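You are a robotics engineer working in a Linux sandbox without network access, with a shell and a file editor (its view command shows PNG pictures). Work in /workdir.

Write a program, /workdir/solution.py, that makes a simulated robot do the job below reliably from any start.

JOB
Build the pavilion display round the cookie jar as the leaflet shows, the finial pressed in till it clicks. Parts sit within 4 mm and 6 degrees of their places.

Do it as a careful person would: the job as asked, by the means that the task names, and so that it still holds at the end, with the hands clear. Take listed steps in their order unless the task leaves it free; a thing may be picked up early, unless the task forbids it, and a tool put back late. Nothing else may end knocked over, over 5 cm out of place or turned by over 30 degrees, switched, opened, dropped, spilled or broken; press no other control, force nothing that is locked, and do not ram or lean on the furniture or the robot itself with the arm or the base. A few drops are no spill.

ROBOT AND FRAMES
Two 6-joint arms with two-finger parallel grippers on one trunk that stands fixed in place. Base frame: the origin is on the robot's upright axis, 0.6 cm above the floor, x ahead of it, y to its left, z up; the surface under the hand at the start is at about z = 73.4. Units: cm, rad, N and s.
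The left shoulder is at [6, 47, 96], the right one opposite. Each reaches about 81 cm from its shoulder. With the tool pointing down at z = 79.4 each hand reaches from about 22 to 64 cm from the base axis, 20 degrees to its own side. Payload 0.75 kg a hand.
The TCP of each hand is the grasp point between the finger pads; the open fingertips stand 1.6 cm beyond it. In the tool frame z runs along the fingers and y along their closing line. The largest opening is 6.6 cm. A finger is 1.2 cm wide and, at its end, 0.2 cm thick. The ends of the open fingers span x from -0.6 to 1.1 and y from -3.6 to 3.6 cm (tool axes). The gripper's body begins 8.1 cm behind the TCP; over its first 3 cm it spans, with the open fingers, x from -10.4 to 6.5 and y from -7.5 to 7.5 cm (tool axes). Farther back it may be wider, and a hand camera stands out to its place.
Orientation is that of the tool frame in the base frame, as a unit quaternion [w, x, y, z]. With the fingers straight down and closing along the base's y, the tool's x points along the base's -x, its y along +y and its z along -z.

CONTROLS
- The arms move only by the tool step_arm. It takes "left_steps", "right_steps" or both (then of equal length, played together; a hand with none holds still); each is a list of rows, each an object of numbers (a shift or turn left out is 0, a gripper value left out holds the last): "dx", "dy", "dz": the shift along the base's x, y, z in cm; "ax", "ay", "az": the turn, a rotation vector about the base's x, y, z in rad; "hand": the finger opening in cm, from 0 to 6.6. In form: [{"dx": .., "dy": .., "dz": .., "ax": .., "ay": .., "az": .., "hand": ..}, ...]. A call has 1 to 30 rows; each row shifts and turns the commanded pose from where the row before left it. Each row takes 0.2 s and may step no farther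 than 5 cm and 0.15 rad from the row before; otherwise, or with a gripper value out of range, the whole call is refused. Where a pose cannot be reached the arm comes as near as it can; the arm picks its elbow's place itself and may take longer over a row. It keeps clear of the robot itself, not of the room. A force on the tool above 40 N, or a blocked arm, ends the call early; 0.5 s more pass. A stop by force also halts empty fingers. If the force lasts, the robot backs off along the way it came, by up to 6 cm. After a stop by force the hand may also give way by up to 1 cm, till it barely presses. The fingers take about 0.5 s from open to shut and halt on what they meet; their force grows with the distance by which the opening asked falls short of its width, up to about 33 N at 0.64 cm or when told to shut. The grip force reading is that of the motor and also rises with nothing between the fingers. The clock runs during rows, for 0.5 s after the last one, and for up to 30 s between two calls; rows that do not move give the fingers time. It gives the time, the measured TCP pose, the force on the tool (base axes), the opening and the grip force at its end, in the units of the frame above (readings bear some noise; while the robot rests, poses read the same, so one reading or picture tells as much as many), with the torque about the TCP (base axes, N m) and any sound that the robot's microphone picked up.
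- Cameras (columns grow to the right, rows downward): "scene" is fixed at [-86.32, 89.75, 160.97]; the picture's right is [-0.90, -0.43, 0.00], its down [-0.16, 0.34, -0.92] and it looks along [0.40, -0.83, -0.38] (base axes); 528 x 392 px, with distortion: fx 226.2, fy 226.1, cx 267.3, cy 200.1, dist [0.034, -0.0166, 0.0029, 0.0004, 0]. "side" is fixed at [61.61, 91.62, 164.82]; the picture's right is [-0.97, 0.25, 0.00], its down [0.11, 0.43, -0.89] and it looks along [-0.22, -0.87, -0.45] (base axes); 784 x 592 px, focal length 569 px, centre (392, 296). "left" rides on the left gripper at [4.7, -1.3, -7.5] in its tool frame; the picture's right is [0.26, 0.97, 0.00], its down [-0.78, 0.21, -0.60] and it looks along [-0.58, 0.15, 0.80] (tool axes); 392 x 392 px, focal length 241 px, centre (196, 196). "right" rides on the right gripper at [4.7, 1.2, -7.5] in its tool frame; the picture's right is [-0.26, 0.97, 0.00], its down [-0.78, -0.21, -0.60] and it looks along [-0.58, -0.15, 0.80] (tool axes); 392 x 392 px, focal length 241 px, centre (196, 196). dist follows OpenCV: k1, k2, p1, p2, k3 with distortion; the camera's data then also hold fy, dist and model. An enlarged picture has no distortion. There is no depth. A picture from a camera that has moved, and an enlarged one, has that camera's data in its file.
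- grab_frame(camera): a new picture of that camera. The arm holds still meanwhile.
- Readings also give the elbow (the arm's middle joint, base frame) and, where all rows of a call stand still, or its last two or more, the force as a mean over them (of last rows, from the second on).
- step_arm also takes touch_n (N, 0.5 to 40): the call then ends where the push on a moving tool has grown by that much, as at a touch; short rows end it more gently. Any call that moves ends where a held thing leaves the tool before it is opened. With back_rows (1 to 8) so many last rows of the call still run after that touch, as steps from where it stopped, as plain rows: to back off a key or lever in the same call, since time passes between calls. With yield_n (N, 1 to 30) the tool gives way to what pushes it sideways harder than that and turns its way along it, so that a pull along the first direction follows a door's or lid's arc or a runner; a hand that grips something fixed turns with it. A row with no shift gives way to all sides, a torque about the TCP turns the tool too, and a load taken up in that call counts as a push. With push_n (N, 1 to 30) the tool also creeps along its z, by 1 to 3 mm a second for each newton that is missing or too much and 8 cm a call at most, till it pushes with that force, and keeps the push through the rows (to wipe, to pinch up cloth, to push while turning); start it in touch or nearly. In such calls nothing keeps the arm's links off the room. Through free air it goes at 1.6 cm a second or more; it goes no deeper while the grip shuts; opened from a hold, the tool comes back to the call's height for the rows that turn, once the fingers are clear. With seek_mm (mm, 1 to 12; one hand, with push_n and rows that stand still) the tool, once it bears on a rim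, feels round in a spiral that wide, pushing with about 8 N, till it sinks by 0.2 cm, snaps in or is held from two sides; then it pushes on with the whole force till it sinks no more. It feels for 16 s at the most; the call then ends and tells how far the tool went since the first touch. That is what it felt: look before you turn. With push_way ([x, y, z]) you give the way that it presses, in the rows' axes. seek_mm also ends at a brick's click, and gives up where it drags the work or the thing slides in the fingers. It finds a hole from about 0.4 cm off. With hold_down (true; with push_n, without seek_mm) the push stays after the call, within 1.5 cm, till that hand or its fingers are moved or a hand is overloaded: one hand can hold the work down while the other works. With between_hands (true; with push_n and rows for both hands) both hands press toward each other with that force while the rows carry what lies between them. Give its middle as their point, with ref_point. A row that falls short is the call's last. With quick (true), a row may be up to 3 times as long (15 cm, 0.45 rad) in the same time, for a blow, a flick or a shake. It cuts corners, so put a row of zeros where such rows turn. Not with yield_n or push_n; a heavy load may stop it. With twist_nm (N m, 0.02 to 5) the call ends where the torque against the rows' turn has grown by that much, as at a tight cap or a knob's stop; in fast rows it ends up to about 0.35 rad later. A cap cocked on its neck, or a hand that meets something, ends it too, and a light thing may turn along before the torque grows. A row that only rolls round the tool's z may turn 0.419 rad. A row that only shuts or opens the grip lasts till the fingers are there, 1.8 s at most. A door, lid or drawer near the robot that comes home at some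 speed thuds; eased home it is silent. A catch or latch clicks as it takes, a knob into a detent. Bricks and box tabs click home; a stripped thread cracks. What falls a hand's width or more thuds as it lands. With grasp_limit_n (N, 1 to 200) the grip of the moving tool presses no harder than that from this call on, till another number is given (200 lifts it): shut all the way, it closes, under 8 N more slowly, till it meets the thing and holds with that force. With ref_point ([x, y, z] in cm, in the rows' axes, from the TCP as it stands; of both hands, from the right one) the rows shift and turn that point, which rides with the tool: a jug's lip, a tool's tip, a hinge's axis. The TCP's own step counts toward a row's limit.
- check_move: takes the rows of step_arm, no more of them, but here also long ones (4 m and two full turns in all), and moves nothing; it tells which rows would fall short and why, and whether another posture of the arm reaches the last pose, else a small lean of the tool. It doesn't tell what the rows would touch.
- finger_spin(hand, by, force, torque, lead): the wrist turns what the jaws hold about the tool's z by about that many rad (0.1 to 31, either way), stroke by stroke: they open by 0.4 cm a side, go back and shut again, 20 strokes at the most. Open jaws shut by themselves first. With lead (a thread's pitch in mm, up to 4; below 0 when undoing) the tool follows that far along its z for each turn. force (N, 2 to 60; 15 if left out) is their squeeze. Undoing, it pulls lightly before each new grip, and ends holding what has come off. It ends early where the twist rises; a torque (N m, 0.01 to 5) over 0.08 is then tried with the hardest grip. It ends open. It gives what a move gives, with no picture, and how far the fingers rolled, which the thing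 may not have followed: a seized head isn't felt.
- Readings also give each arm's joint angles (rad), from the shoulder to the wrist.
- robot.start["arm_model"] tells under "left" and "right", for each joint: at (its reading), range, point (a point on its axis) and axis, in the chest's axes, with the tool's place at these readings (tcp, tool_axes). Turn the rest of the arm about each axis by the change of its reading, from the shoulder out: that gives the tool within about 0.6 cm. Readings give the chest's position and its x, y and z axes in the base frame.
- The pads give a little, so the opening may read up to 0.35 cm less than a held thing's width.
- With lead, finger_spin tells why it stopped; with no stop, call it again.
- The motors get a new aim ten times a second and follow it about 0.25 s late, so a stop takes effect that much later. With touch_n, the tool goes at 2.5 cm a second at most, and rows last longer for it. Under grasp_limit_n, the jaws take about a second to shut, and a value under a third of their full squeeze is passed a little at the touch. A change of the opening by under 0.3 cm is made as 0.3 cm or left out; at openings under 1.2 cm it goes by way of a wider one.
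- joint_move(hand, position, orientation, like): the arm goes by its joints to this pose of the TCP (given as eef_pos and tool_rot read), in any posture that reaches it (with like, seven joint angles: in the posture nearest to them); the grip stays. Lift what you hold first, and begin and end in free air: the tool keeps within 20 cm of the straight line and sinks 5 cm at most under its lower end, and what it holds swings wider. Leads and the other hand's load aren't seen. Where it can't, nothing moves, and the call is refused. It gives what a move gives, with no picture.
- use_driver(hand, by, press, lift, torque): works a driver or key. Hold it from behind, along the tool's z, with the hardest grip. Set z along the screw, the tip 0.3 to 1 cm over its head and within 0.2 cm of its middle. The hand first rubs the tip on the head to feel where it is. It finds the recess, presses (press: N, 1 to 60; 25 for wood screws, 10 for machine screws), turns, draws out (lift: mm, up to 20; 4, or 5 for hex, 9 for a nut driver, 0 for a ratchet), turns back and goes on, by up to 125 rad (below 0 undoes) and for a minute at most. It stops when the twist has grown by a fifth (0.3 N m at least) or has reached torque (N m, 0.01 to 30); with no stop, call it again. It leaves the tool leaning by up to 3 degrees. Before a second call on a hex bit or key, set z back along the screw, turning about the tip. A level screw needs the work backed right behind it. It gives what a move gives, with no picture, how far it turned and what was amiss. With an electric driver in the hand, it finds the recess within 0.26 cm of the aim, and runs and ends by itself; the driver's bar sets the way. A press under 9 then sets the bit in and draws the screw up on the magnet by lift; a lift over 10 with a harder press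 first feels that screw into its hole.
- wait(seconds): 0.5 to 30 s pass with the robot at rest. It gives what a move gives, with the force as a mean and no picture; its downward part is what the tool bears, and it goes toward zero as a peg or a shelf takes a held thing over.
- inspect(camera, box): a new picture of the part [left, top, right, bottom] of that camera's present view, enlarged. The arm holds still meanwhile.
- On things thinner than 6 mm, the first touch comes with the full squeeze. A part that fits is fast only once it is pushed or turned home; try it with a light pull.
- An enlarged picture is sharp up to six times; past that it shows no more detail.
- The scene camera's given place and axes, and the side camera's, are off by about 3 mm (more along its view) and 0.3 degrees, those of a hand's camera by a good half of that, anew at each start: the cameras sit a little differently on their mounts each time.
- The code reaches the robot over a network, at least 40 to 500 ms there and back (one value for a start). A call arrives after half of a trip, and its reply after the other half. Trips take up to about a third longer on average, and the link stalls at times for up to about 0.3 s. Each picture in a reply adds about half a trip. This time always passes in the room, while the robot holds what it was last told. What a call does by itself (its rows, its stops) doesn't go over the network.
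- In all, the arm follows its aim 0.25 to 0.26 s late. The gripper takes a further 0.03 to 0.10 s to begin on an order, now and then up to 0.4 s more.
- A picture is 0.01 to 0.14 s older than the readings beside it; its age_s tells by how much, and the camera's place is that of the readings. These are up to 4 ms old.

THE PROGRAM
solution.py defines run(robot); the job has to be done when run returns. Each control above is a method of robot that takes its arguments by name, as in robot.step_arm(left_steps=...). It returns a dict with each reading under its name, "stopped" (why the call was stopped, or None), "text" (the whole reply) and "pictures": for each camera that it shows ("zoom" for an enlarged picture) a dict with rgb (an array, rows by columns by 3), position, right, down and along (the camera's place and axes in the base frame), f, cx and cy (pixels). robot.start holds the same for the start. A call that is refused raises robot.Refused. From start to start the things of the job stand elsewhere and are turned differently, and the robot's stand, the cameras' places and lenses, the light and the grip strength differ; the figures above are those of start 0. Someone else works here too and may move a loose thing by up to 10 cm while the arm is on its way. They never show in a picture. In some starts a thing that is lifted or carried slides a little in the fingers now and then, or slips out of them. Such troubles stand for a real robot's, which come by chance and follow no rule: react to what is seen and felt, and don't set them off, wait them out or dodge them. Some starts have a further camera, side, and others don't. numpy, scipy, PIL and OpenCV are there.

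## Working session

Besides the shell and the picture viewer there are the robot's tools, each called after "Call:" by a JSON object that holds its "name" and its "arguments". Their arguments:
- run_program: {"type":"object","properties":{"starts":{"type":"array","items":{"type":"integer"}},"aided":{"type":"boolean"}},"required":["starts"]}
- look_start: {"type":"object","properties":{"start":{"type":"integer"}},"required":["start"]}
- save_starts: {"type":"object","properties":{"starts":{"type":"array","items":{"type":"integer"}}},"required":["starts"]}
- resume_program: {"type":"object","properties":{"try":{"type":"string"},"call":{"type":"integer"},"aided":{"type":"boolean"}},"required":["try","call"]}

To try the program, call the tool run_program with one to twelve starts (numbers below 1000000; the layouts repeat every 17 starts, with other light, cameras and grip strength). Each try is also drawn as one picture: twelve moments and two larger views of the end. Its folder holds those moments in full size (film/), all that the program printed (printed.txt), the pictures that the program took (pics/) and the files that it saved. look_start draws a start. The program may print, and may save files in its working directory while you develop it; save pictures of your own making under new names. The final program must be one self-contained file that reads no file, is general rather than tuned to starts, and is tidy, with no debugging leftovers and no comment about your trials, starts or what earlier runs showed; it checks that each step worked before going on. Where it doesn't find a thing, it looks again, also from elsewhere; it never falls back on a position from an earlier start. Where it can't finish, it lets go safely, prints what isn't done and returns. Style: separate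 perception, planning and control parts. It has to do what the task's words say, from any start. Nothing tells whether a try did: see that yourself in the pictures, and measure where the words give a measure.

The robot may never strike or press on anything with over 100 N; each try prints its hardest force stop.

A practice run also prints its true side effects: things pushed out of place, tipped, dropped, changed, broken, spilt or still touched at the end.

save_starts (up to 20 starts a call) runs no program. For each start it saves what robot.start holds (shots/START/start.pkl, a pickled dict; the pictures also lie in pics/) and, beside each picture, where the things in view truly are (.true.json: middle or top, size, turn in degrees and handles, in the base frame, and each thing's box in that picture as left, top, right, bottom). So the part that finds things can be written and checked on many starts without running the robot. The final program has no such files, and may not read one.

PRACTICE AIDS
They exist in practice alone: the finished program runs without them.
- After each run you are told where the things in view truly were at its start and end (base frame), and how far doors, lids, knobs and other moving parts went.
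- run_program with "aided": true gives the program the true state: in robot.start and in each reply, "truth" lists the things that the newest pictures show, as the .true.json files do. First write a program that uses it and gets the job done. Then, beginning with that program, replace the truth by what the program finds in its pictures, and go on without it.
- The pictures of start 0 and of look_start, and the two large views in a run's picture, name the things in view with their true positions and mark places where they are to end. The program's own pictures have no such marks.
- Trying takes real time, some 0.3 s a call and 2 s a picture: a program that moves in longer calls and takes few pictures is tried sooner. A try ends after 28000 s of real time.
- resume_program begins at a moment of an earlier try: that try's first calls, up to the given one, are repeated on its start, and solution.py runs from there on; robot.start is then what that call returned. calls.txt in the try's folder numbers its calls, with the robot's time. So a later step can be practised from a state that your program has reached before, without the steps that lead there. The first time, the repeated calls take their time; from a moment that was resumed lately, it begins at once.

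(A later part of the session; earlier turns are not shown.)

```bash
cd /workdir; cat src/50_space.py src/60_control.py
```

```text
# =============================================================================
# Planning: postures, clearances, routes and viewpoints
# =============================================================================

PARKED = np.array([0, -0.65, 2.0, 0, 1.6, 0])
LOWEST_JOINTS = np.array([-1.9, -1.2, 0.58, -2.6, 0.3, -2.85])
HIGHEST_JOINTS = np.array([1.9, 1.195, 2.8, 2.6, 2.1, 2.85])
JOINT_RESERVE = np.array([0.5, 0.025, 0.2, 0.4, 0.08, 0.17])
TRAVEL_GAP, ARM_GAP, TALLEST = 2.5, 3.5, 32
SIDESTEPS = np.vstack([np.zeros(3), *(rot_z(around(8)) @ step for step in ((1.5, 0, 3), (4, 0, 2)))])


def in_range(hand, q, reserve=0):
    """Whether postures keep within the joints' working range, widened by a share of their reserve."""
    readings, spare = q - hand.offsets, reserve * JOINT_RESERVE
    return ((readings > LOWEST_JOINTS - spare) & (readings < HIGHEST_JOINTS + spare)).all(-1)


def strain(hand, q):
    """How awkward postures are: infinite out of reach, near a limit or near a straight wrist."""
    _, lift, elbow, forearm, pitch, roll = np.moveaxis(q, -1, 0)
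    cost = ((beyond(1.15, elbow) / 0.35) ** 2 + (beyond(elbow, 2.4) / 0.3) ** 2 + (beyond(lift, 1.05) / 0.1) ** 2
            + (beyond(0.7, pitch) / 0.3) ** 2 + (beyond(pitch, 1.85) / 0.2) ** 2
            + 0.15 * forearm ** 2 + 0.1 * roll ** 2)
    return np.where(in_range(hand, q), cost, np.inf)


def cheapest(costs, surcharge, most):
    """The index of the least cost once a slow surcharge is added, or None; it tries at most so many."""
    best, least = None, np.inf
    for k in np.argsort(costs)[:most]:
        if costs[k] >= least:
            break
        total = costs[k] + surcharge(k)
        if total < least:
            best, least = k, total
    return best


class Room:
    """The table and the bodies, each (shape, pose), that an arm has to keep clear of."""

    def __init__(self, level, things, arm=()):
        self.level = level
        self.clouds = [(apply(T, shape.skin), extra) for bodies, extra in ((things, 0), (arm, ARM_GAP))
                       for shape, T in bodies]
        self.lows = np.array([points.min(0) - extra for points, extra in self.clouds]).reshape(-1, 3)
        self.highs = np.array([points.max(0) + extra for points, extra in self.clouds]).reshape(-1, 3)

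    def gap(self, bodies, most=TRAVEL_GAP):
        """The least distance of these bodies from the room, capped at most."""
        lowest = min(apply(T, shape.corners)[:, 2].min() for shape, T in bodies)
        return self.gap_to_things(bodies, min(most, lowest - self.level))

    def gap_to_things(self, bodies, most):
        for shape, T in bodies:
            corners = apply(T, shape.corners)
            near = ((self.lows < corners.max(0) + most) & (self.highs > corners.min(0) - most)).all(1)
            for points, extra in itertools.compress(self.clouds, near):
                most = shape.gap((points - T[:3, 3]) @ T[:3, :3], most + extra) - extra
        return most


def straight(hand, q, shift):
    """Joints that carry the tool along a line from the posture q, drawn in or tilted where they must be."""
    T = shifted(forward(hand.shoulder, q), np.linspace(0 * shift, shift, int(norm(shift) / 1.5) + 2))
    wrist = withdrawn(T, HAND_LENGTH)[:, :3, 3] - hand.shoulder
    path = backward(hand.shoulder, shifted(T, -unit(wrist) * beyond(norm(wrist), max(58.5, norm(wrist[0])))[:, None]))
    path[:, 4] = np.minimum(path[:, 4], max(q[4], HIGHEST_JOINTS[4] + hand.offsets[4]))
    return path


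def route(world, hand, goal):
    """A clear path of joints up, across and down to the goal, as low as may be; None if there is none."""
    load = world.held_by(hand)
    room = Room(world.level, world.things([load]), world.other(hand).bodies())

    def bodies(q):
        arm = arm_bodies(hand.shoulder, q, hand.opening)
        return arm + ([(load.kind, arm[0][1] @ load.local)] if load else [])

    def clear(path, needed):
        return in_range(hand, path, 1).all() and all(room.gap(bodies(q)) >= needed for q in some(path, len(path)))

    def rise(path, height):
        lowest = min(apply(T, shape.corners)[:, 2].min() for shape, T in bodies(path[-1]))
        return np.vstack([path, straight(hand, path[-1], beyond(world.level + height, lowest) * UP)[1:]])

    def way_out(q):
        """A short step aside or back along the tool, or none, from where the arm can rise straight up."""
        steps = [straight(hand, q, shift) for shift in (*SIDESTEPS, -4 * forward(hand.shoulder, q)[:3, 2])]
        margins = np.minimum((1.0, 0.6, least), room.gap(bodies(q)) - 0.2)
        return next((step for margin in margins for step in steps if clear(rise(step, 20)[1:], margin)), steps[0])

    least = min(room.gap(bodies(q), 0.45) for q in (hand.joints, goal)) - 0.2
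    out, back = way_out(hand.joints), way_out(goal)
    unseen = [apply(part.kind.rests[0], world.shape_of(part).corners)[:, 2].max() for part in world.riders(None)]
    for by in ([], [PARKED]):
        for height in np.arange(max([5 if load else 12] + [top + TRAVEL_GAP for top in unseen]), 46, 4):
            up, down = rise(out, height), rise(back, height)[::-1]
            stops = [up[-1], *by, down[0]]
            across = np.vstack([np.linspace(a, b, int(np.abs(b - a) @ (30, 30, 22, 10, 12, 6)) + 2)
                                for a, b in zip(stops, stops[1:])])
            if clear(across[2:-2], 0.9 * TRAVEL_GAP) and clear(np.vstack([up, down]), least):
                return np.vstack([up, across, down])
    return None


def viewpoint(world, hand, points, distance, elevation, floor, busy, subjects=(), dislike=np.zeros_like):
    """A posture from which a hand's camera has a clear view of points on the subjects, or None.

    It stays above the floor and clear of the busy arm's bodies. dislike gives a cost for each heading of the view.
    """
    tries = grid(around(24), elevation + np.array([-0.15, 0, 0.2, 0.45]),
                 distance * np.array([0.8, 1, 1.25, 1.6, 2.0]), around(8))
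    eyes = pose(points.mean(0), rot_z(tries[:, 0]) @ rot_y(np.pi / 2 + tries[:, 1]) @ rot_z(tries[:, 3]))
    eyes = withdrawn(eyes, tries[:, 2])
    tools = eyes @ inverse(hand.camera.local @ pose(R=rot_x(0.33)))
    q = backward(hand.shoulder, tools)
    costs = (0.4 * strain(hand, q) + 3 * np.abs(tries[:, 1] - elevation) + 2.5 * np.abs(np.log(tries[:, 2] / distance))
             + 0.15 * np.nan_to_num(norm(q - hand.joints)) + dislike(tries[:, 0]))
    lowest = (tools[:, 2, :3] @ np.vstack([GRIPPER.corners, loft((1.6, 1, 3.6))]).T).min(1) + tools[:, 2, 3]
    costs[lowest < world.level + floor] = np.inf
    room, blockers = Room(world.level, world.things(), busy), world.things(subjects) + list(busy)

    def surcharge(k):
        if room.gap(arm_bodies(hand.shoulder, q[k], WIDEST), 3) < 3:
            return np.inf
        return 5 * hidden_by(blockers, points, eyes[k, :3, 3], 0).mean()

    best = cheapest(costs, surcharge, 300)
    return None if best is None else q[best]


# =============================================================================
# Control: moving one arm
# =============================================================================


class Setback(Exception):
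    """A step did not work, and may be tried anew."""


class Arm:
    """Drives one arm, against the friction in its joints, to where the world believes it should be."""

    # How far a joint's command must lead its reading, at least, to move it up or down its range.
    # To raise the arm, the shoulder needs more lead for each centimetre of reach: its droop.
    LEAD_UP = np.radians([0.1, -0.4, 0.15, 0.12, 0.12, 0.12])
    LEAD_DOWN = np.radians([-0.1, 0.15, -0.5, -0.12, -0.12, -0.12])
    DROOPS = np.radians([0.03, 0.07])
    GREATEST_LEAD = np.radians([0.8, 4.5, 2.2, 1.3, 1.3, 1.3])
    AT_REST, HARDEST_PRESS = 0.0012, 35
    ROW_SHIFT, ROW_TURN = 4.0, 0.13

    def __init__(self, robot, world, hand):
        self.robot, self.world, self.hand = robot, world, hand
        self.signs = np.array([-1, 1, 1, -1, 1, -1]) if hand.name == "left" else np.ones(6)
        self.clicked, self.adrift, self.droop = False, True, self.DROOPS.mean()
        self._read(robot.start)
        self.command = hand.readings

    @property
    def _reach(self):
        return norm((withdrawn(self.hand.world, HAND_LENGTH / 2)[:3, 3] - self.hand.shoulder)[:2])

    @property
    def _lead_down(self):
        return self.LEAD_DOWN - (0, self.droop * self._reach, 0, 0, 0, 0)

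    def _read(self, reply):
        name = self.hand.name
        self.world.move(self.hand, np.delete(reply[name + "_joint angles"], 2) * self.signs)
        self.hand.opening = reply[name + "_width"]
        self.force = np.array(reply[name + "_contact_force"])
        self.clicked |= any(sound in reply["text"] for sound in ("click", "snap"))

    def _call(self, control, **arguments):
        try:
            reply = control(**arguments)
        except self.robot.Refused as refusal:
            raise Setback(f"the {self.hand.name} arm refused a move") from refusal
        self._read(reply)
        return reply

    def anchor(self):
        """Sets the command anew, so that it is known exactly. Only for use in free air."""
        q = self.hand.readings + (self.LEAD_UP + self._lead_down) / 2
        T = forward(self.hand.shoulder, q)
        self._call(self.robot.joint_move, hand=self.hand.name, position=T[:3, 3].tolist(),
                   orientation=np.roll(Rotation.from_matrix(T[:3, :3]).as_quat(), 1).tolist(),
                   like=np.insert(q * self.signs, 2, 0).tolist())
        self.command, self.adrift = q, False

    def _send(self, commands, opening=None, **options):
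        """Plays one row for each of the joint commands."""
        poses = [forward(self.hand.shoulder, q) for q in [self.command, *commands]]
        rows = [dict(zip(("dx", "dy", "dz", "ax", "ay", "az"), twist_to(A, B).tolist()))
                for A, B in zip(poses, poses[1:])]
        if opening is not None:
            rows[0]["hand"] = float(np.clip(opening, 0, WIDEST))
        reply = self._call(self.robot.step_arm, **{self.hand.name + "_steps": rows}, **options)
        if reply["stopped"] or "out of reach" in reply["text"]:
            self.command, self.adrift = self.hand.readings, True
            raise Setback(f"the {self.hand.name} arm stopped short")
        self.command = commands[-1]

    def grip(self, opening):
        if abs(opening - self.hand.opening) > 0.3:
            self._send([self.command] * 2, opening)

    def release(self, opening):
        self.relax()
        self.grip(opening)

    def relax(self):
        """Stops pressing on whatever the tool bears on."""
        readings = self.hand.readings
        self._ramp(readings + np.clip(self.command - readings, self._lead_down, self.LEAD_UP))

    def _ramp(self, *commands):
        """Plays rows that lead through each of these joint commands."""
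        self._send(np.vstack([np.linspace(a, b, 2 + int(np.abs(b - a).max() / 0.03))[1:]
                              for a, b in zip((self.command, *commands), commands)]))

    def follow(self, path, pace=1.0, **options):
        """Moves along a dense path of joints, easing in and out."""
        path = np.array(path) - self.hand.offsets
        if not np.isfinite(path).all():
            raise Setback(f"the {self.hand.name} arm cannot reach")
        path += np.linspace(1, 0, len(path))[:, None] * (self.command - path[0])
        poses = [forward(self.hand.shoulder, q) for q in path]
        steps = np.array([twist_to(A, B) for A, B in zip(poses, poses[1:])])
        rows = np.r_[0, np.cumsum(np.max([norm(steps[:, :3]) / self.ROW_SHIFT, norm(steps[:, 3:]) / self.ROW_TURN,
                                          np.abs(np.diff(path, axis=0)).max(1) / self.ROW_TURN], axis=0))] / pace
        for share in np.array_split(np.linspace(0, rows[-1], 1000), int(rows[-1] / 25) + 1):
            speed = np.convolve(np.ones(int(np.ptp(share)) + 1), np.ones(3))
            marks = share[0] + np.ptp(share) * np.cumsum(np.r_[speed, 0]) / speed.sum()
            self._send(np.transpose([np.interp(marks, rows, joint) for joint in path.T]), **options)
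        self.adrift |= (np.abs(self.command - self.hand.readings) > self.GREATEST_LEAD).any()

    def _error(self, target):
        error = self.hand.posture(target) - self.hand.joints
        if not np.abs(error).max() < 0.6:
            raise Setback(f"the {self.hand.name} arm cannot reach")
        return error

    def step_to(self, target):
        """One short move toward a pose of the tool."""
        hand, error = self.hand, self._error(target)
        lead, lift = self.command - hand.readings, hand.readings[1]
        lead = np.where(error > self.AT_REST, np.maximum(lead, self.LEAD_UP), lead)
        lead = np.where(error < -self.AT_REST, np.minimum(lead, self._lead_down), lead)
        self._ramp(hand.readings + lead, hand.readings + lead + error)
        if hand.readings[1] < lift - 3 * self.AT_REST:
            droop = np.clip((hand.readings[1] - self.command[1]) / self._reach, *self.DROOPS)
            self.droop += 0.25 * (droop - self.droop)

    def settle(self, target, points, play):
        """Steps till points that ride on the tool are, sideways, within the play of their places at target."""
        for _ in range(8):
            off = apply(self.hand.tool.world, points) - apply(target, points)
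            if norm(off[:, :2]).max() < play and np.abs(off[:, 2]).max() < 0.3:
                return True
            self.step_to(target)
        return False

    def glide(self, target, step, push=7.0):
        """Moves straight to a pose in short steps, unless something pushes back harder than push.

        It gives the distance that is left.
        """
        start = self.hand.tool.world
        left = length = norm((target - start)[:3, 3])
        way = unit((target - start)[:3, 3])
        friction = 5 + 8 * norm(way[:2])
        for _ in range(int(length / step + push / 3) + 8):
            if left < 0.1 + 0.1 * step:
                break
            self.step_to(twisted(target, twist_to(target, start) * beyond(left, step) / length))
            before, left = left, (target - self.hand.tool.world)[:3, 3] @ way
            if -self.force @ way > friction + push and before - left < 0.6 * min(before, step):
                self.relax()
                break
        return left

    def press(self, depth):
        """Presses straight down, ever harder but no deeper than this, till something clicks; tells whether it did."""
        start = self.hand.tool.world
        for _ in range(40):
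            sunk = (start - self.hand.tool.world)[2, 3]
            if self.clicked or sunk > depth or norm(self.force) > self.HARDEST_PRESS:
                break
            self._ramp(self.command + self._error(shifted(start, -(sunk + 0.25) * UP)))
        self.relax()
        return self.clicked
```

```bash
cd /workdir; cat src/65_handling.py src/70_job.py
```

```text
# =============================================================================
# Control: looking about, and picking up, setting down and drawing along the parts
# =============================================================================


class Handler:
    """Carries out planned moves and strokes with both arms, and checks each by sight and touch."""

    JUST_GRIPPED = spread((0.2, 0.04, 0.2), (0.012, 0.04, 0.012))
    # Where to aim, try after try, from where a seat seems to be: x is along the line of sight.
    PROBES = 0.17 * np.array([0 * X, 0 * X, X, -X, 2 * X, -2 * X, Y, -Y])

    def __init__(self, robot, world):
        self.world, self.vision = world, Vision(robot, world)
        self.arms = {hand: Arm(robot, world, hand) for hand in world.hands}

    @property
    def clicked(self):
        """Whether a click was heard since the last part was taken up."""
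        return any(arm.clicked for arm in self.arms.values())

    # ---- Getting about

    def travel(self, hand, goal):
        """Takes a hand to a posture, if there is a clear route; tells whether there was."""
        arm, path = self.arms[hand], route(self.world, hand, goal) if in_range(hand, goal, 0.8) else None
        if path is not None:
            arm.follow(path, 0.6 if self.world.held_by(hand) else 1.0)
            if arm.adrift:
                arm.anchor()
        return path is not None

    def park(self, hand):
        """Draws an arm back; the other one makes way if it has to."""
        return (np.abs(PARKED - hand.joints).max() < 0.1 or self.travel(hand, PARKED)
                or self.travel(self.world.other(hand), PARKED) and self.travel(hand, PARKED))

    def reach(self, hand, goal):
        """Takes a hand to a posture, with the other arm out of its way."""
        self.park(self.world.other(hand))
        if not self.travel(hand, goal):
            raise Setback(f"the {hand.name} arm has no clear way")

    def recover(self):
        """Notes what has left the fingers, and frees an arm that was stopped."""
        for hand, arm in self.arms.items():
            with suppress(Setback):
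                if arm.adrift:
                    arm.follow(straight(hand, hand.joints, 5 * UP), 0.3)
            with suppress(Setback):
                if arm.adrift:
                    arm.anchor()
            load = self.world.held_by(hand)
            if load and hand.opening < 0.35:
                print(f"The {load.kind.name} has slipped out of the fingers.")
                self.world.lose(load)

    # ---- Looking

    def wake(self):
        """Raises both arms from where they start, and parks them."""
        for hand, arm in self.arms.items():
            arm.anchor()
            arm.follow(straight(hand, hand.joints, max(self.world.level + TALLEST + 4 - hand.world[2, 3], 1) * UP))
        for hand, arm in self.arms.items():
            arm.follow(np.linspace(hand.joints, PARKED, 30))

    def look(self, hand, spot, elevation=1.35):
        """Looks at a spot on the table from high up; gives the picture, or None if the hand cannot see it."""
        posture = lookout(self.world, hand, spot, elevation)
        if posture is None:
            return None
        self.reach(hand, posture)
        self.arms[hand].grip(WIDEST)
        picture = self.vision.shoot(hand)
        self.vision.review(picture)
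        return picture

    def survey(self):
        """Looks over the whole table, and gives the pictures."""
        pictures = [self.look(hand, *beat) for hand in self.world.hands[::-1] for beat in BEATS[hand.name]]
        return [picture for picture in pictures if picture]

    def search(self, part):
        """Looks from one place after another till a lost thing is found."""
        for hand, spot in search_spots(self.world, part):
            if not part.known:
                self.look(hand, spot)

    def confirm(self, hand, part):
        """Makes sure that a part ahead of a hand is still where the hand is going."""
        before = part.world
        seen = self.vision.review(self.vision.shoot(hand))
        change = twist_to(before, part.world)
        missed = [link for link in part.chain() if isinstance(link, Part) and link not in seen]
        if part in missed and part.known:
            self.world.lose(missed[-1])
        if part in missed or norm(change[:3]) > 2 or norm(change[3:]) > 0.3:
            raise Setback(f"the {part.kind.name} is not where it was")

    def post_watcher(self, move):
        """Brings the free hand's camera to where it sees a move's end from the side; None if it cannot."""
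        watcher = self.world.other(move.hand)
        for posture in watching_postures(self.world, move):
            self.arms[watcher].grip(WIDEST)
            if self.travel(watcher, posture):
                self.vision.review(self.vision.shoot(watcher))
                return watcher
        return None

    def pictures(self, move, watcher):
        pictures = [self.vision.shoot(move.hand)]
        if watcher:
            pictures.insert(0, self.vision.zoom(watcher, scene_of(self.world, move), 1))
        return pictures

    def measure(self, move, watcher):
        """Looks at a held part and at its seat, with its own hand's camera and the watcher's."""
        seen = self.vision.watch(move.part, move.base, self.pictures(move, watcher))
        if move.part not in seen:
            raise Setback(f"the {move.part.kind.name} does not show in the fingers")
        if watcher and len(seen) == 1:
            self.world.lose(move.base)
            raise Setback(f"the {move.base.kind.name} is not where it was")

    # ---- Moving parts

    def carry(self, move):
        """Makes a move. A part that cannot be set down as planned is put back."""
        part = move.part
        back = last = move._replace(base=part.parent, place=part.local)
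        self.take(move)
        for leg in (move, move, back, back):
            try:
                self.lift(last)
                last = leg
                self.lay_down(leg) if leg.base is self.world.table else self.seat(leg)
                break
            except Setback:
                self.recover()
                if part.parent is not move.hand.tool:
                    raise
        else:
            self.abandon(move)
        if last is back:
            raise Setback(f"the {part.kind.name} could not be set down where it should go")

    def approach(self, move):
        """Brings the open fingers round a part."""
        hand, part, arm, kind = move.hand, move.part, self.arms[move.hand], move.part.kind

        def tool(back):
            return withdrawn(part.world @ move.grasp, back)

        self.reach(hand, hand.posture(tool(standoff(kind))))
        arm.grip(move.opening)
        for back in (standoff(kind) - 2, 0):
            self.confirm(hand, part)
            arm.settle(tool((tool(0) - hand.tool.world)[:3, 3] @ tool(0)[:3, 2]), [FINGERTIP], 0.3)
            if arm.glide(tool(back), 0.9) > 0.45:
                self.look_again(move)
                raise Setback(f"the fingers met something on the way to the {kind.name}")
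        arm.settle(tool(0), [FINGERTIP], 0.15)

    def take(self, move):
        """Shuts the fingers on a part."""
        hand, part, arm = move.hand, move.part, self.arms[move.hand]
        self.approach(move)
        arm.grip(0)
        if abs(hand.opening - move.width) > 0.5:
            arm.grip(move.opening)
            self.look_again(move)
            raise Setback(f"the fingers missed the {part.kind.name}")
        slip = twist_to(pose(), inverse(hand.tool.world) @ part.world @ move.grasp) * (1, 0, 1, 0, 1, 0)
        centred = hand.tool.world @ twisted(pose(), slip) @ inverse(move.grasp)
        self.world.put(part, hand.tool, centred, self.JUST_GRIPPED)
        for each in self.arms.values():
            each.clicked = False

    def back_off(self, move):
        """Draws the open fingers back from a move's part."""
        self.arms[move.hand].glide(withdrawn(move.hand.tool.world, standoff(move.part.kind)), 1.7, 15)

    def look_again(self, move):
        """Leaves a part that could not be taken, and checks it and its neighbours from above."""
        self.back_off(move)
        self.look(move.hand, move.part.middle)

    def lift(self, move):
        """Raises a held part clear of a move's end, if it is there."""
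        off = misfit(self.world, move)
        if norm(off[:, :2]).min() < 3:
            rise = beyond(entry_depth(self.world, move) + 1.3, off[:, 2].min())
            self.arms[move.hand].glide(shifted(move.hand.tool.world, rise * UP), 0.7, 15)

    def lay_down(self, move):
        world, hand, part, arm = self.world, move.hand, move.part, self.arms[move.hand]
        self.vision.watch(part, None, self.pictures(move, None))
        self.reach(hand, hand.posture(holding(world, move, HOVER)))
        self.vision.watch(part, None, self.pictures(move, None))
        arm.glide(holding(world, move, 0.6), 0.9)
        if self.lower(move) > 0.7:
            raise Setback(f"something lies under the {part.kind.name}")
        arm.release(move.opening)
        world.put_on_table(part, part.kind.resting(part.world, world.level), 0.3, 0.1)
        self.back_off(move)
        self.confirm(hand, part)

    def seat(self, move):
        """Brings a held part over its seat, first above all that stands there, and works it in."""
        world, hand, part = self.world, move.hand, move.part
        high, low = hover_heights(world, move)
        self.vision.watch(part, None, self.pictures(move, None))
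        self.reach(hand, hand.posture(holding(world, move, high)))
        before = move.base.world
        watcher = self.post_watcher(move)
        if not move.base.known or norm(twist_to(before, move.base.world) * (1, 1, 1, 8, 8, 8)) > 3:
            raise Setback(f"the {move.base.kind.name} is not where it was")
        self.arms[hand].glide(holding(world, move, low), 2.5)
        sight = heading(part.middle - (watcher or hand).camera.world[:3, 3])
        for aside in self.PROBES @ rot_z(sight).T:
            self.measure(move, watcher)
            if self.insert(move, watcher, aside):
                return self.let_go(move, watcher)
            self.lift(move)
        raise Setback(f"the {part.kind.name} would not go in")

    def insert(self, move, watcher, aside):
        """Lines a held part up just over its seat, starts it in, and takes it home if it has entered."""
        world, arm, part, kind = self.world, self.arms[move.hand], move.part, move.part.kind

        def aim(height):
            return shifted(holding(world, move, kind.lead + height), aside)

        arm.settle(aim(max(misfit(world, move)[:, 2].mean() - kind.lead, 1)), apply(part.local, kind.mates), 0.4)
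        arm.glide(aim(0.6), 1.2)
        self.measure(move, watcher)
        arm.settle(aim(0.35), apply(part.local, kind.mates), kind.play)
        arm.glide(aim(-0.45), 0.3, 4)
        self.measure(move, watcher)
        off = misfit(world, move)
        return norm(off[:, :2]).max() < 0.5 and off[:, 2].max() < kind.lead - 0.15 and self.lower(move) < 0.35

    def lower(self, move):
        """Lowers a held part till it bears, and gives its height over its place."""
        self.arms[move.hand].glide(holding(self.world, move, -0.25), 0.5, 4)
        return misfit(self.world, move)[:, 2].mean()

    def let_go(self, move, watcher):
        """Opens the fingers, draws them back, and checks that the part sits in its seat."""
        world, part, arm = self.world, move.part, self.arms[move.hand]
        clicked = part.kind is FINIAL and arm.press(0.3)
        arm.release(move.opening)
        world.put(part, move.base, destination(world, move), Vision.UNSETTLED)
        part.seat = move.place if clicked else None
        self.back_off(move)
        pictures = self.pictures(move, watcher)
        self.vision.watch(None, move.base, pictures)
        verdicts = [self.vision.track(part, picture) for picture in pictures]
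        if not clicked and (False in verdicts or True not in verdicts):
            world.lose(part)
            raise Setback(f"the {part.kind.name} does not show where it was put")
        if not clicked and not fits(world, move):
            raise Setback(f"the {part.kind.name} is not home")
        world.put(part, move.base, destination(world, move), World.IN_SEAT)
        part.seat = move.place
        for picture in pictures:
            self.vision.track(part, picture)

    def press_home(self, move):
        """Narrows the fingers round the finial's spike, and presses on its shoulder till it clicks."""
        arm = self.arms[move.hand]
        self.approach(move)
        arm.grip(move.width)
        with suppress(Setback):
            if arm.glide(shifted(move.part.world @ move.grasp, -1.1 * UP), 0.3, 2) > 0.15:
                arm.press(0.6)
        arm.release(move.opening)
        self.back_off(move)
        if not self.clicked:
            raise Setback("the finial did not click")

    def abandon(self, move):
        """Lowers a held part onto whatever is below it, and lets go."""
        hand, arm = move.hand, self.arms[move.hand]
        with suppress(Setback):
            arm.glide(shifted(hand.tool.world, (self.world.level - move.part.skin[:, 2].min()) * UP), 0.5, 4)
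        self.world.lose(move.part)
        arm.release(move.opening)
        self.back_off(move)

    def draw(self, stroke):
        """Bears on a part with the shut fingertips and draws it along the table."""
        hand, part, arm = stroke.hand, stroke.part, self.arms[stroke.hand]
        self.reach(hand, hand.posture(shifted(part.world @ stroke.tools[0], 4 * UP)))
        self.confirm(hand, part)
        arm.grip(0)
        tools = part.world @ stroke.tools
        arm.settle(shifted(tools[0], 3 * UP), [FINGERTIP], 0.2)
        arm.glide(shifted(tools[0], -0.3 * UP), 0.5, 4)
        path = hand.posture(shifted(tools, (hand.tool.world - tools[0])[:3, 3]))
        part.local = shifted(part.local, stroke.shift)
        self.world.lose(part)
        arm.adrift = True
        arm.follow(path, 0.1, push_n=4, push_way=[0, 0, -1])
        self.recover()


# =============================================================================
# The job
# =============================================================================


class Builder:
    """Works through the leaflet, one seat at a time."""

    MOVES_PER_STEP, SETBACKS_PER_STEP = 16, 7

    def __init__(self, robot):
        self.world = new_world(robot.start)
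        self.handler = Handler(robot, self.world)
        self.vain_searches, self.setbacks = Counter(), 0

    def build(self):
        self.persist(self.take_stock)
        self.persist(self.site_plinth)
        for kind, seats in STEPS.items():
            if kind is POST:
                with suppress(Setback):
                    self.persist(self.stage_parts)
            for remaining in reversed(range(len(seats))):
                self.persist(self.fill, kind, remaining)
        self.persist(self.click_finial)

    def persist(self, step, *arguments):
        """Repeats a step till it says that it is done."""
        self.setbacks = 0
        for _ in range(self.MOVES_PER_STEP):
            try:
                if step(*arguments):
                    return
            except Setback as setback:
                self.handler.recover()
                self.setbacks += 1
                if self.setbacks == self.SETBACKS_PER_STEP:
                    raise
                print(f"Trying again, because {setback}.")
                self.world.doubt(0.07 * self.setbacks)
        raise Setback("a step made no headway")

    def find_lost(self, needed):
        """Searches for each lost thing once, and up to three times if its kind is needed."""
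        for part in self.world.parts:
            if part.parent is None and self.vain_searches[part] < (3 if part.kind in needed else 1):
                self.handler.search(part)
                self.vain_searches[part] += 1
            if part.known:
                del self.vain_searches[part]
        if not self.world.plinth.known:
            raise Setback("the plinth cannot be found")

    def take_stock(self):
        self.handler.wake()
        pictures = self.handler.survey()
        self.find_lost([PLINTH])
        self.world.brink = brink(self.world, pictures)
        return True

    def site_plinth(self):
        """Makes one move toward having the plinth within reach; tells whether no more is to be done."""
        self.find_lost([PLINTH])
        shift, in_the_way = better_site(self.world)
        if in_the_way:
            action = clearing_move(self.world, in_the_way[0], shift)
        else:
            action = plinth_stroke(self.world, shift) if shift.any() else None
        if action:
            self.perform(action)
        return action is None

    def stage_parts(self):
        """Makes one move toward having all parts where they stay within reach; tells whether no more is to be done."""
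        self.find_lost([PLINTH])
        action = staging_action(self.world, self.setbacks)
        if action:
            self.perform(action)
        return action is None

    def fill(self, kind, remaining):
        """Makes one move toward seating a kind of part; tells whether only so many of its seats remain empty."""
        if self.undone().count(kind.name) > remaining:
            self.find_lost([PLINTH, kind, HOLDER] if kind is POST else [PLINTH, kind])
            action = next_action(self.world, kind, self.setbacks)
            if action is None:
                raise Setback(f"no {kind.name} can be {'brought to its seat' if loose(self.world, kind) else 'found'}")
            self.perform(action)
        return self.undone().count(kind.name) <= remaining

    def click_finial(self):
        """Makes one move toward having the finial pressed home; tells whether it has clicked."""
        if self.undone():
            self.fill(FINIAL, 0)
        elif not self.handler.clicked:
            move = pressing_move(self.world, self.world.of_kind(FINIAL)[0], self.setbacks)
            if move is None:
                raise Setback("no hand can bear on the finial")
            self.handler.press_home(move)
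        return self.handler.clicked

    def perform(self, action):
        (self.handler.carry if isinstance(action, Move) else self.handler.draw)(action)

    def stand_back(self):
        for hand in self.world.hands:
            try:
                self.handler.park(hand)
            except Setback:
                self.handler.recover()

    def undone(self):
        return [kind.name for kind, seats in STEPS.items() for seat in seats if not filled(self.world, seat)]


def run(robot):
    builder = Builder(robot)
    try:
        builder.build()
        print("The pavilion is built, and the finial has clicked in.")
    except Setback as setback:
        print(f"Stopped, because {setback}. Not done: {', '.join([*builder.undone(), 'the click'])}.")
    builder.stand_back()
```

```bash
cd /workdir; cat src/35_world.py src/40_vision.py
```

```text
# =============================================================================
# Perception: one Kalman filter over the arms' errors and the places of all things
# =============================================================================


class Frame:
    """An estimated pose, which may ride on another frame."""

    def __init__(self, local=np.eye(4), parent=None):
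        self.local, self.parent = local, parent

    @property
    def world(self):
        return self.local if self.parent is None else self.parent.world @ self.local

    def chain(self):
        return [self] + (self.parent.chain() if self.parent else [])

    def twists(self, point):
        """The twist about a point that each of the frame's six states makes, one to a column."""
        axes = self.parent.world[:3, :3] if self.parent else np.eye(3)
        twists = block_diag(axes, axes)
        twists[:3, 3:] = np.cross(axes.T, point - self.world[:3, 3]).T
        return twists

    def nudge(self, change):
        self.local = twisted(self.local, change)


class Hand(Frame):
    """The end of an arm. Its states are the offsets of the joints from their readings.

    The tool frame takes up the small error that changes with posture and load.
    """

    def __init__(self, name, shoulder, mount):
        super().__init__()
        self.name, self.shoulder = name, shoulder
        self.readings, self.offsets, self.opening = np.zeros(6), np.zeros(6), WIDEST
        self.tool = Frame(parent=self)
        self.camera = Frame(mount, self.tool)

    @property
    def joints(self):
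        return self.readings + self.offsets

    def twists(self, point):
        return joint_twists(self.shoulder, self.joints, point)

    def nudge(self, change):
        self.offsets = self.offsets + change
        self.local = forward(self.shoulder, self.joints)

    def posture(self, tool):
        return backward(self.shoulder, tool @ inverse(self.tool.local))

    def bodies(self):
        """The arm's pieces as (shape, pose), its camera first."""
        return arm_bodies(self.shoulder, self.joints, self.opening)[:4] + finger_bodies(self.tool.world, self.opening)


class Part(Frame):
    """A thing on the table, in a seat of another thing, or in a hand.

    With no parent it is lost; its hint is then where it was last seen or glimpsed, if anywhere.
    """

    def __init__(self, kind):
        super().__init__()
        self.kind, self.seat, self.hint = kind, None, None

    @property
    def known(self):
        return not isinstance(self.chain()[-1], Part)

    @property
    def middle(self):
        return apply(self.world, self.kind.middle)

    @property
    def skin(self):
        return apply(self.world, self.kind.skin)


class World:
    """What is believed about the hands and the things, with the covariance of all of it."""

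    JOINT_OFFSETS = spread(0.015, 0.04)
    POSTURE_ERROR = spread(0.12, 0.0035)
    READING_ERROR = spread(0.02, 0.0006)
    MOUNT_ERROR = spread(0.2, 0.004)
    LEVEL_ERROR = spread((0, 0, 1.5), 0)
    SHAPE_ERROR = spread(0.015, 0.0015)
    # The leaflet's printed lines may pass for its edges, so a fit of it counts for little.
    LEAFLET_ERROR = spread(2.5, 0.04)
    ON_TABLE = spread(0.015, 0.0015)
    IN_SEAT = spread((0.05, 0.05, 0.02), (0.004, 0.004, 0.01))

    def __init__(self, hands, table_height):
        self.hands, self.table = hands, Frame(pose(table_height * UP))
        self.parts, self.brink = [Part(kind) for kind in KIT], None
        priors = {self.table: self.LEVEL_ERROR, **{part: self.IN_SEAT for part in self.parts}}
        for hand in hands:
            priors.update({hand: self.JOINT_OFFSETS, hand.tool: self.POSTURE_ERROR, hand.camera: self.MOUNT_ERROR})
        self.rows = {frame: slice(6 * k, 6 * k + 6) for k, frame in enumerate(priors)}
        self.cov = block_diag(*priors.values())
        self.plinth, self.holder = self.of_kind(PLINTH)[0], self.of_kind(HOLDER)[0]
        for post, seat in zip(self.of_kind(POST), HOLDER_SEATS):
            post.parent, post.local, post.seat = self.holder, seat, seat

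    @property
    def level(self):
        return self.table.local[2, 3]

    def of_kind(self, kind):
        return [part for part in self.parts if part.kind is kind]

    def riders(self, frame):
        return [part for part in self.parts if part.parent is frame]

    def held_by(self, hand):
        return next(iter(self.riders(hand.tool)), None)

    def other(self, hand):
        return self.hands[hand is self.hands[0]]

    def empty_seats(self, kind):
        """The seats, each (base, pose in it), that are free for a kind of part."""
        seats = [(self.plinth, seat) for seat in STEPS.get(kind, ())]
        seats += [(self.holder, seat) for seat in HOLDER_SEATS if kind is POST]
        return [(base, seat) for base, seat in seats if base.known and not any(
            part.kind is kind and norm((seat - part.local)[:3, 3]) < 1 for part in self.riders(base))]

    def shape_of(self, part):
        """The shape of a part with all that rides on it."""
        riders = [(rider.kind, rider.local) for rider in self.riders(part)]
        return Group([(part.kind, pose())] + riders) if riders else part.kind

    def things(self, skip=()):
        """All that is known to stand round the arms, as (shape, pose)."""
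        deck = DECK, pose(np.mean([hand.shoulder for hand in self.hands], 0))
        return [(part.kind, part.world) for part in self.parts if part.known and part not in skip] + [deck]

    def move(self, hand, readings):
        """Takes in new joint readings; the posture's error is partly a new one."""
        kept, rows = np.exp(-norm(readings - hand.readings) / 1.2), self.rows[hand.tool]
        hand.readings = readings
        hand.nudge(np.zeros(6))
        hand.tool.local = twisted(pose(), kept * twist_to(pose(), hand.tool.local))
        self.cov[rows] *= kept
        self.cov[:, rows] *= kept
        self.cov[rows, rows] += (1 - kept ** 2) * self.POSTURE_ERROR

    def loosen(self, frame, cov):
        self.cov[self.rows[frame], self.rows[frame]] += cov

    def doubt(self, share):
        """Gives the table's level and the joints' offsets back a share of their first uncertainty."""
        self.loosen(self.table, share ** 2 * self.LEVEL_ERROR)
        for hand in self.hands:
            self.loosen(hand, share ** 2 * self.JOINT_OFFSETS)

    def put(self, part, parent, T, cov):
        """Starts a part's estimate afresh, riding on a parent."""
        part.parent, part.local, part.seat = parent, inverse(parent.world) @ T, None
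        self.cov[self.rows[part]] = self.cov[:, self.rows[part]] = 0
        self.loosen(part, cov)

    def put_on_table(self, part, T, shift, turn):
        self.put(part, self.table, T, self.ON_TABLE + spread((shift, shift, 0), (0, 0, turn)))

    def lose(self, part):
        part.hint, part.local, part.parent = part.middle, part.world, None

    def jacobian(self, frame, base, point, axes=np.eye(3)):
        """The twist of a frame against a base, about a point and in these axes, for each state."""
        J = np.zeros((6, len(self.cov)))
        for sign, end in ((1, frame), (-1, base)):
            for link in end.chain():
                J[:, self.rows[link]] += sign * link.twists(point)
        return block_diag(axes.T, axes.T) @ J

    def seen_from(self, frame, camera):
        """A frame's pose in a camera's frame, with its Jacobian and its covariance."""
        J = self.jacobian(frame, camera, frame.world[:3, 3], camera.world[:3, :3])
        return inverse(camera.world) @ frame.world, J, J @ self.cov @ J.T

    def learn(self, frame, camera, fit):
        """Takes in a fit of a frame's shape in a camera's picture. Its size there tells its distance only roughly."""
        depth = np.r_[0.05 * fit.pose[:3, 3] / fit.shape.radius, 0, 0, 0]
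        error = self.LEAFLET_ERROR if fit.shape is LEAFLET else self.SHAPE_ERROR + np.outer(depth, depth)
        temper = inverse(np.eye(6) + fit.information @ error)
        information, pull = temper @ fit.information, temper @ fit.pull
        change = np.zeros(len(self.cov))
        for _ in range(4):
            T, J, cov = self.seen_from(frame, camera)
            gain = self.cov @ J.T @ inverse(np.eye(6) + information @ cov)
            step = gain @ (pull - information @ (twist_to(fit.pose, T) - J @ change)) - change
            change += step
            for link, rows in self.rows.items():
                link.nudge(step[rows])
            if norm(J @ step) < 0.2:
                break
        self.cov -= gain @ information @ (J @ self.cov)
        self.cov = (self.cov + self.cov.T) / 2


# =============================================================================
# Perception: finding and following the things with the hands' cameras
# =============================================================================

TABLE_HEIGHT = 74.0


def tool_pose(reply, name):
    return pose(reply[name + "_eef_pos"], Rotation.from_quat(np.roll(reply[name + "_tool_rot"], -1)).as_matrix())


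def camera_pose(data):
    u, _, v = np.linalg.svd(np.c_[data["right"], data["down"], data["along"]])
    return pose(data["position"], u @ v)


def new_world(start):
    hands = [Hand(name, np.add(start["arm_model"][name]["point"][1], start["chest position"]).round(1),
                  inverse(tool_pose(start, name)) @ camera_pose(start["pictures"][name]))
             for name in ("left", "right")]
    return World(hands, TABLE_HEIGHT)


def some(rows, count):
    return rows[np.random.default_rng(0).permutation(len(rows))[:count]]


def share_shown(picture, shape, T, others):
    points = apply(T, some(shape.skin, 150))
    points = points[picture.contains(picture.project(points), 5)]
    return (~hidden_by(others, points - 0.6 * unit(points), EYE, 0.05)).sum() / 150


def brink(world, pictures):
    """Points at the table's level that are neither amid the known things nor shown to be bare table."""
    points = grid(np.arange(10, 84, 2), np.arange(-84, 58, 2), [world.level])
    votes = np.zeros(len(points))
    for picture in pictures:
        hand = picture.hand
        camera = forward(hand.shoulder, picture.readings + hand.offsets) @ hand.camera.local
        pixels = picture.project(apply(inverse(camera), points))
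        bodies = world.things() + finger_bodies(camera @ inverse(hand.camera.local), WIDEST)
        shown = picture.contains(pixels, 2) & ~hidden_by(bodies, points, camera[:3, 3], 0.15)
        votes += shown * (picture.likeness(picture.sample(pixels[None], 1)[0], "table") - 0.6)
    feet = np.vstack([part.skin for part in world.riders(world.table)])
    edges = ConvexHull(feet[feet[:, 2] < world.level + 1, :2]).equations
    return points[(votes <= 0) & (points[:, :2] @ edges[:, :2].T + edges[:, 2] > 1).any(1)]


class Spotter:
    """Guesses from colours where a thing lies on the table, outside the known bodies."""

    CELL, UNSEEN, FARTHEST = 4, 0.45, 62

    def __init__(self, picture, kind, shape, level, bodies):
        self.picture, self.kind, self.shape, self.level = picture, kind, shape, level
        self.camera = picture.hand.camera.world
        columns, rows = picture.size // self.CELL
        cells = (grid(range(rows), range(columns))[:, ::-1] + 0.5) * self.CELL
        covered = hidden_by(bodies, 200 * picture.rays(cells), EYE, 0.1).reshape(rows, columns)
        covered = cv2.resize(covered.astype(np.uint8), tuple(picture.size), interpolation=cv2.INTER_NEAREST)
        rgb = cv2.GaussianBlur(picture.rgb, (0, 0), 0.8)
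        maps = {material: cv2.blur(picture.likeness(rgb, material), (3, 3)) for material in set(shape.materials) - {""}}
        self.maps = {material: np.pad(np.where(covered, self.UNSEEN, match), 1, constant_values=self.UNSEEN)
                     for material, match in maps.items()}

    def guesses(self):
        """Lists of poses, each list about one spot, the likeliest first."""
        spots = []
        for _, T in sorted((guess for rest in self.kind.rests for guess in self._lying_as(rest)), key=lambda g: -g[0]):
            middle = apply(T, self.shape.middle)
            if not any(norm(middle - spot) < 0.5 * self.shape.radius for spot, _ in spots):
                spots.append((middle, []))
            min(spots, key=lambda spot: norm(middle - spot[0]))[1].extend(self._lookalikes(T))
        return [poses for _, poses in spots[:3]]

    def _lookalikes(self, T):
        """A pose, also turned end for end; where the shape's top is off its middle, also slid either way."""
        corners, middle = apply(T, self.shape.corners), apply(T, self.shape.middle)
        off = (corners[corners[:, 2] > corners[:, 2].max() - 0.2].mean(0) - middle) * (1, 1, 0)
        pivot, slides = (middle + off, (0, -2, 2)) if norm(off) > 1 else (middle, (0,))
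        turned = pose(pivot, rot_z(np.pi)) @ shifted(T, -pivot)
        return [shifted(each, slide * off) for slide in slides for each in (T, turned)]

    def _lying_as(self, rest):
        """Yields the best few scores and poses for one way of lying."""
        shape, rng = self.shape, np.random.default_rng(0)
        shown = ~shape.hides(shape.skin, apply(inverse(rest), 300 * UP), -0.02) & (shape.materials != "")
        shown = some(np.flatnonzero(shown), 80)
        points, materials = apply(rest, shape.skin[shown]), shape.materials[shown]
        colour = max(sorted(set(materials)), key=list(materials).count)
        anchor = points[materials == colour].mean(0)
        points = 0.95 * (points - anchor)
        seeds = some(np.argwhere(self.maps[colour] > 0.6)[:, ::-1] - 1, 2000)
        rays = self.picture.rays(seeds) @ self.camera[:3, :3].T
        rays *= (self.level + anchor[2] - self.camera[2, 3]) / np.minimum(rays[:, 2:], -1e-3)
        places = self.camera[:3, 3] + rays[norm(rays) < self.FARTHEST + shape.radius / 2][:300]
        tries = np.c_[np.repeat(places, 36, 0), np.tile(around(36), len(places))]
        if self.kind is LEAFLET:
            tries = tries[np.sin(heading(tries - self.camera[:, 3]) - tries[:, 3]) > 0.88]
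        scores = self._score(tries, points, materials)
        for _ in range(3):
            if scores.max(initial=0) < 0.5:
                return
            best = tries[np.argmax(scores)]
            for reach in (0.12, 0.06, 0.03, 0.02):
                near = best + reach * rng.standard_normal((200, 4)) * (shape.radius, shape.radius, 0, 1)
                worth = self._score(near, points, materials)
                best = near[np.argsort(-worth)[:8]].mean(0)
            scores[norm((tries - best)[:, :2]) < 0.6 * shape.radius] = 0
            if worth.max() > 0.53:
                yield worth.max(), pose(best[:3], rot_z(best[3])) @ shifted(rest, -anchor)

    def _score(self, tries, points, materials):
        spots = points @ rot_z(-tries[:, 3]) + tries[:, None, :3]
        pixels = self.picture.project(apply(inverse(self.camera), spots))
        u, v = np.moveaxis(np.clip(np.rint(pixels) + 1, 0, self.picture.size + 1).astype(int), -1, 0)
        return np.hstack([self.maps[m][v[:, materials == m], u[:, materials == m]] for m in set(materials)]).mean(1)


class Vision:
    """Takes pictures, and brings the world up to date with them."""

    SEARCH = spread(0.04, 0.004)
    NUDGED = spread((0.8, 0.8, 0), (0, 0, 0.1))
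    SLID = spread((0.6, 0.06, 0.6), (0.012, 0.12, 0.012))
    UNSETTLED = spread(0.2, 0.03)

    def __init__(self, robot, world):
        self.robot, self.world = robot, world
        self.samples = {hand: [] for hand in world.hands}
        self.gains, self.mounted = {}, set()

    def shoot(self, hand):
        data = self.robot.grab_frame(camera=hand.name)["pictures"][hand.name]
        if len(self.samples[hand]) < 6:
            self.samples[hand].append(data["rgb"][::4, ::4].reshape(-1, 3))
            self.gains[hand] = balance(np.vstack(self.samples[hand]))
        self.world.loosen(hand.tool, World.READING_ERROR)
        return Picture(data, hand, self.gains[hand])

    def zoom(self, hand, points, border):
        """An enlarged picture of these points and a border round them, or a plain one if they fill the view."""
        whole = Picture(self.robot.start["pictures"][hand.name], hand, 1)
        pixels = np.clip(whole.project(apply(inverse(hand.camera.world), points)), 0, whole.size)
        border *= whole.f / norm(points.mean(0) - hand.camera.world[:3, 3])
        side = max(np.ptp(pixels, axis=0).max() + 2 * border, whole.size[0] / 5)
        if side > 0.8 * whole.size.min():
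            return self.shoot(hand)
        corner = np.clip((pixels.min(0) + pixels.max(0) - side) / 2, 0, whole.size - side).astype(int)
        reply = self.robot.inspect(camera=hand.name, box=np.r_[corner, corner + int(side)].tolist())
        self.world.loosen(hand.tool, World.READING_ERROR)
        return Picture(reply["pictures"]["zoom"], hand, self.gains[hand])

    def bodies(self, picture, skip=()):
        """The known things and the arms, in the frame of a picture's camera."""
        world, back = self.world, inverse(picture.hand.camera.world)
        bodies = world.things(skip) + picture.hand.bodies()[4:] + world.other(picture.hand).bodies()
        return [(shape, back @ T) for shape, T in bodies]

    def find_fingers(self, picture):
        """Learns from the fingers' outline how the camera sits on its mount."""
        hand = picture.hand
        start, _, cov = self.world.seen_from(hand.tool, hand.camera)
        fingers = Shape(finger(-1, hand.opening) + finger(1, hand.opening), spacing=5)
        fit = Fit(picture, fingers, start, cov + self.SEARCH, [])
        if fit.support > 0.75:
            self.world.learn(hand.tool, hand.camera, fit)
            self.mounted.add(hand)

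    def track(self, part, picture):
        """Fits a part near where it is believed to be: True if there, False if gone, None if unclear."""
        world, camera = self.world, picture.hand.camera
        start, J, cov = world.seen_from(part, camera)
        shape, others = world.shape_of(part), self.bodies(picture, [part, *world.riders(part)])
        shown = share_shown(picture, shape, start, others)
        if not shown:
            return None
        fit = Fit(picture, shape, start, 2 * cov + self.SEARCH, others)
        if fit.sought >= 20 and not isinstance(part.parent, Part):
            own, slack = J[:, world.rows[part]], self.NUDGED if part.parent is world.table else self.SLID
            wider = Fit(picture, shape, start, cov + self.SEARCH + own @ slack @ own.T, others)
            better = wider.strength > 1.2 * fit.strength or slack is self.SLID and wider.misses < fit.misses - 6
            if better and wider.support > 0.8 and wider.sought > 0.7 * fit.sought:
                world.loosen(part, slack)
                fit = wider
        if part.kind in TOLD_BY_HOLES and part.parent is world.table and fit.holes < -3:
            return False
        if fit.support >= 0.6:
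            world.learn(part, camera, fit)
            return True
        return False if fit.support < 0.45 and fit.sought >= 20 and shown > 0.6 else None

    def watch(self, load, base, pictures):
        """Follows a held part, if any, and a base with all in its seats, if any; gives those that were seen."""
        things = []
        if base:
            self.world.loosen(base, self.NUDGED / 100)
            things += [base, *(part for part in self.world.riders(base) if part.seat is not None)]
        if load:
            self.world.loosen(load, self.SLID / 16)
            things.append(load)
        return {thing for picture in pictures for thing in things if self.track(thing, picture)}

    def spot(self, part, picture):
        """Looks for a lost part in the seats near its hint, then on the table; tells whether it was found."""
        world, shape, others = self.world, self.world.shape_of(part), self.bodies(picture)
        for base, seat in world.empty_seats(part.kind):
            if part.hint is not None and norm(apply(base.world @ seat, shape.middle) - part.hint) < 8:
                world.put(part, base, base.world @ seat, self.UNSETTLED)
                start, _, cov = world.seen_from(part, picture.hand.camera)
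                fit = Fit(picture, shape, start, cov + self.SEARCH, others)
                if fit.support > 0.85 and fit.sought > 30:
                    world.learn(part, picture.hand.camera, fit)
                    return True
        for guesses in Spotter(picture, part.kind, shape, world.level, others).guesses():
            if shape.radius > 3 and self._best_fit(part, guesses, picture, others).support < 0.55:
                continue
            closeup = self.zoom(picture.hand, np.vstack([apply(T, shape.corners) for T in guesses]), 2)
            fit = self._best_fit(part, guesses, closeup, others)
            if fit.support > 0.72:
                if self._beyond_doubt(part.kind, fit, share_shown(closeup, shape, fit.pose, others)):
                    world.learn(part, picture.hand.camera, fit)
                    return True
                world.lose(part)
        part.parent = None
        return False

    @staticmethod
    def _beyond_doubt(kind, fit, shown):
        """Whether a good fit takes in enough of a thing to tell how it lies."""
        if kind in TOLD_BY_HOLES:
            return fit.holes > 2 and fit.support > 0.8 and shown > 0.45
        if kind is JAR:
            return fit.support > 0.88 and shown > 0.85
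        return shown > {LEAFLET: 0.3, FINIAL: 0.6}.get(kind, 0.85)

    def _best_fit(self, part, guesses, picture, others):
        """Puts a part at the guess that fits best, and gives that fit."""
        world, shape, fits = self.world, self.world.shape_of(part), []
        for T in guesses:
            world.put_on_table(part, T, 10, 0.1)
            start, _, cov = world.seen_from(part, picture.hand.camera)
            ray = unit(start[:3, 3])
            sideways = block_diag(np.eye(3) - np.outer(ray, ray), np.zeros((3, 3))) / (0.2 + 0.05 * shape.radius) ** 2
            fits.append(Fit(picture, shape, start, inverse(inverse(cov) + sideways) + self.SEARCH, others))
        fit, T = max(zip(fits, guesses), key=lambda pair: pair[0].merit)
        world.put_on_table(part, T, 10, 1)
        return fit

    def review(self, picture):
        """Checks every thing that the picture should show, and looks for lost ones; gives those that it shows."""
        if picture.hand not in self.mounted:
            self.find_fingers(picture)
        seen = set()
        for part in self.world.parts:
            there = self.track(part, picture) if part.known else None
            if there:
                seen.add(part)
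            elif there is False and part.parent is self.world.table:
                self.world.lose(part)
        for part in self.world.parts:
            if part.parent is None and self.spot(part, picture):
                seen.add(part)
        return seen
```

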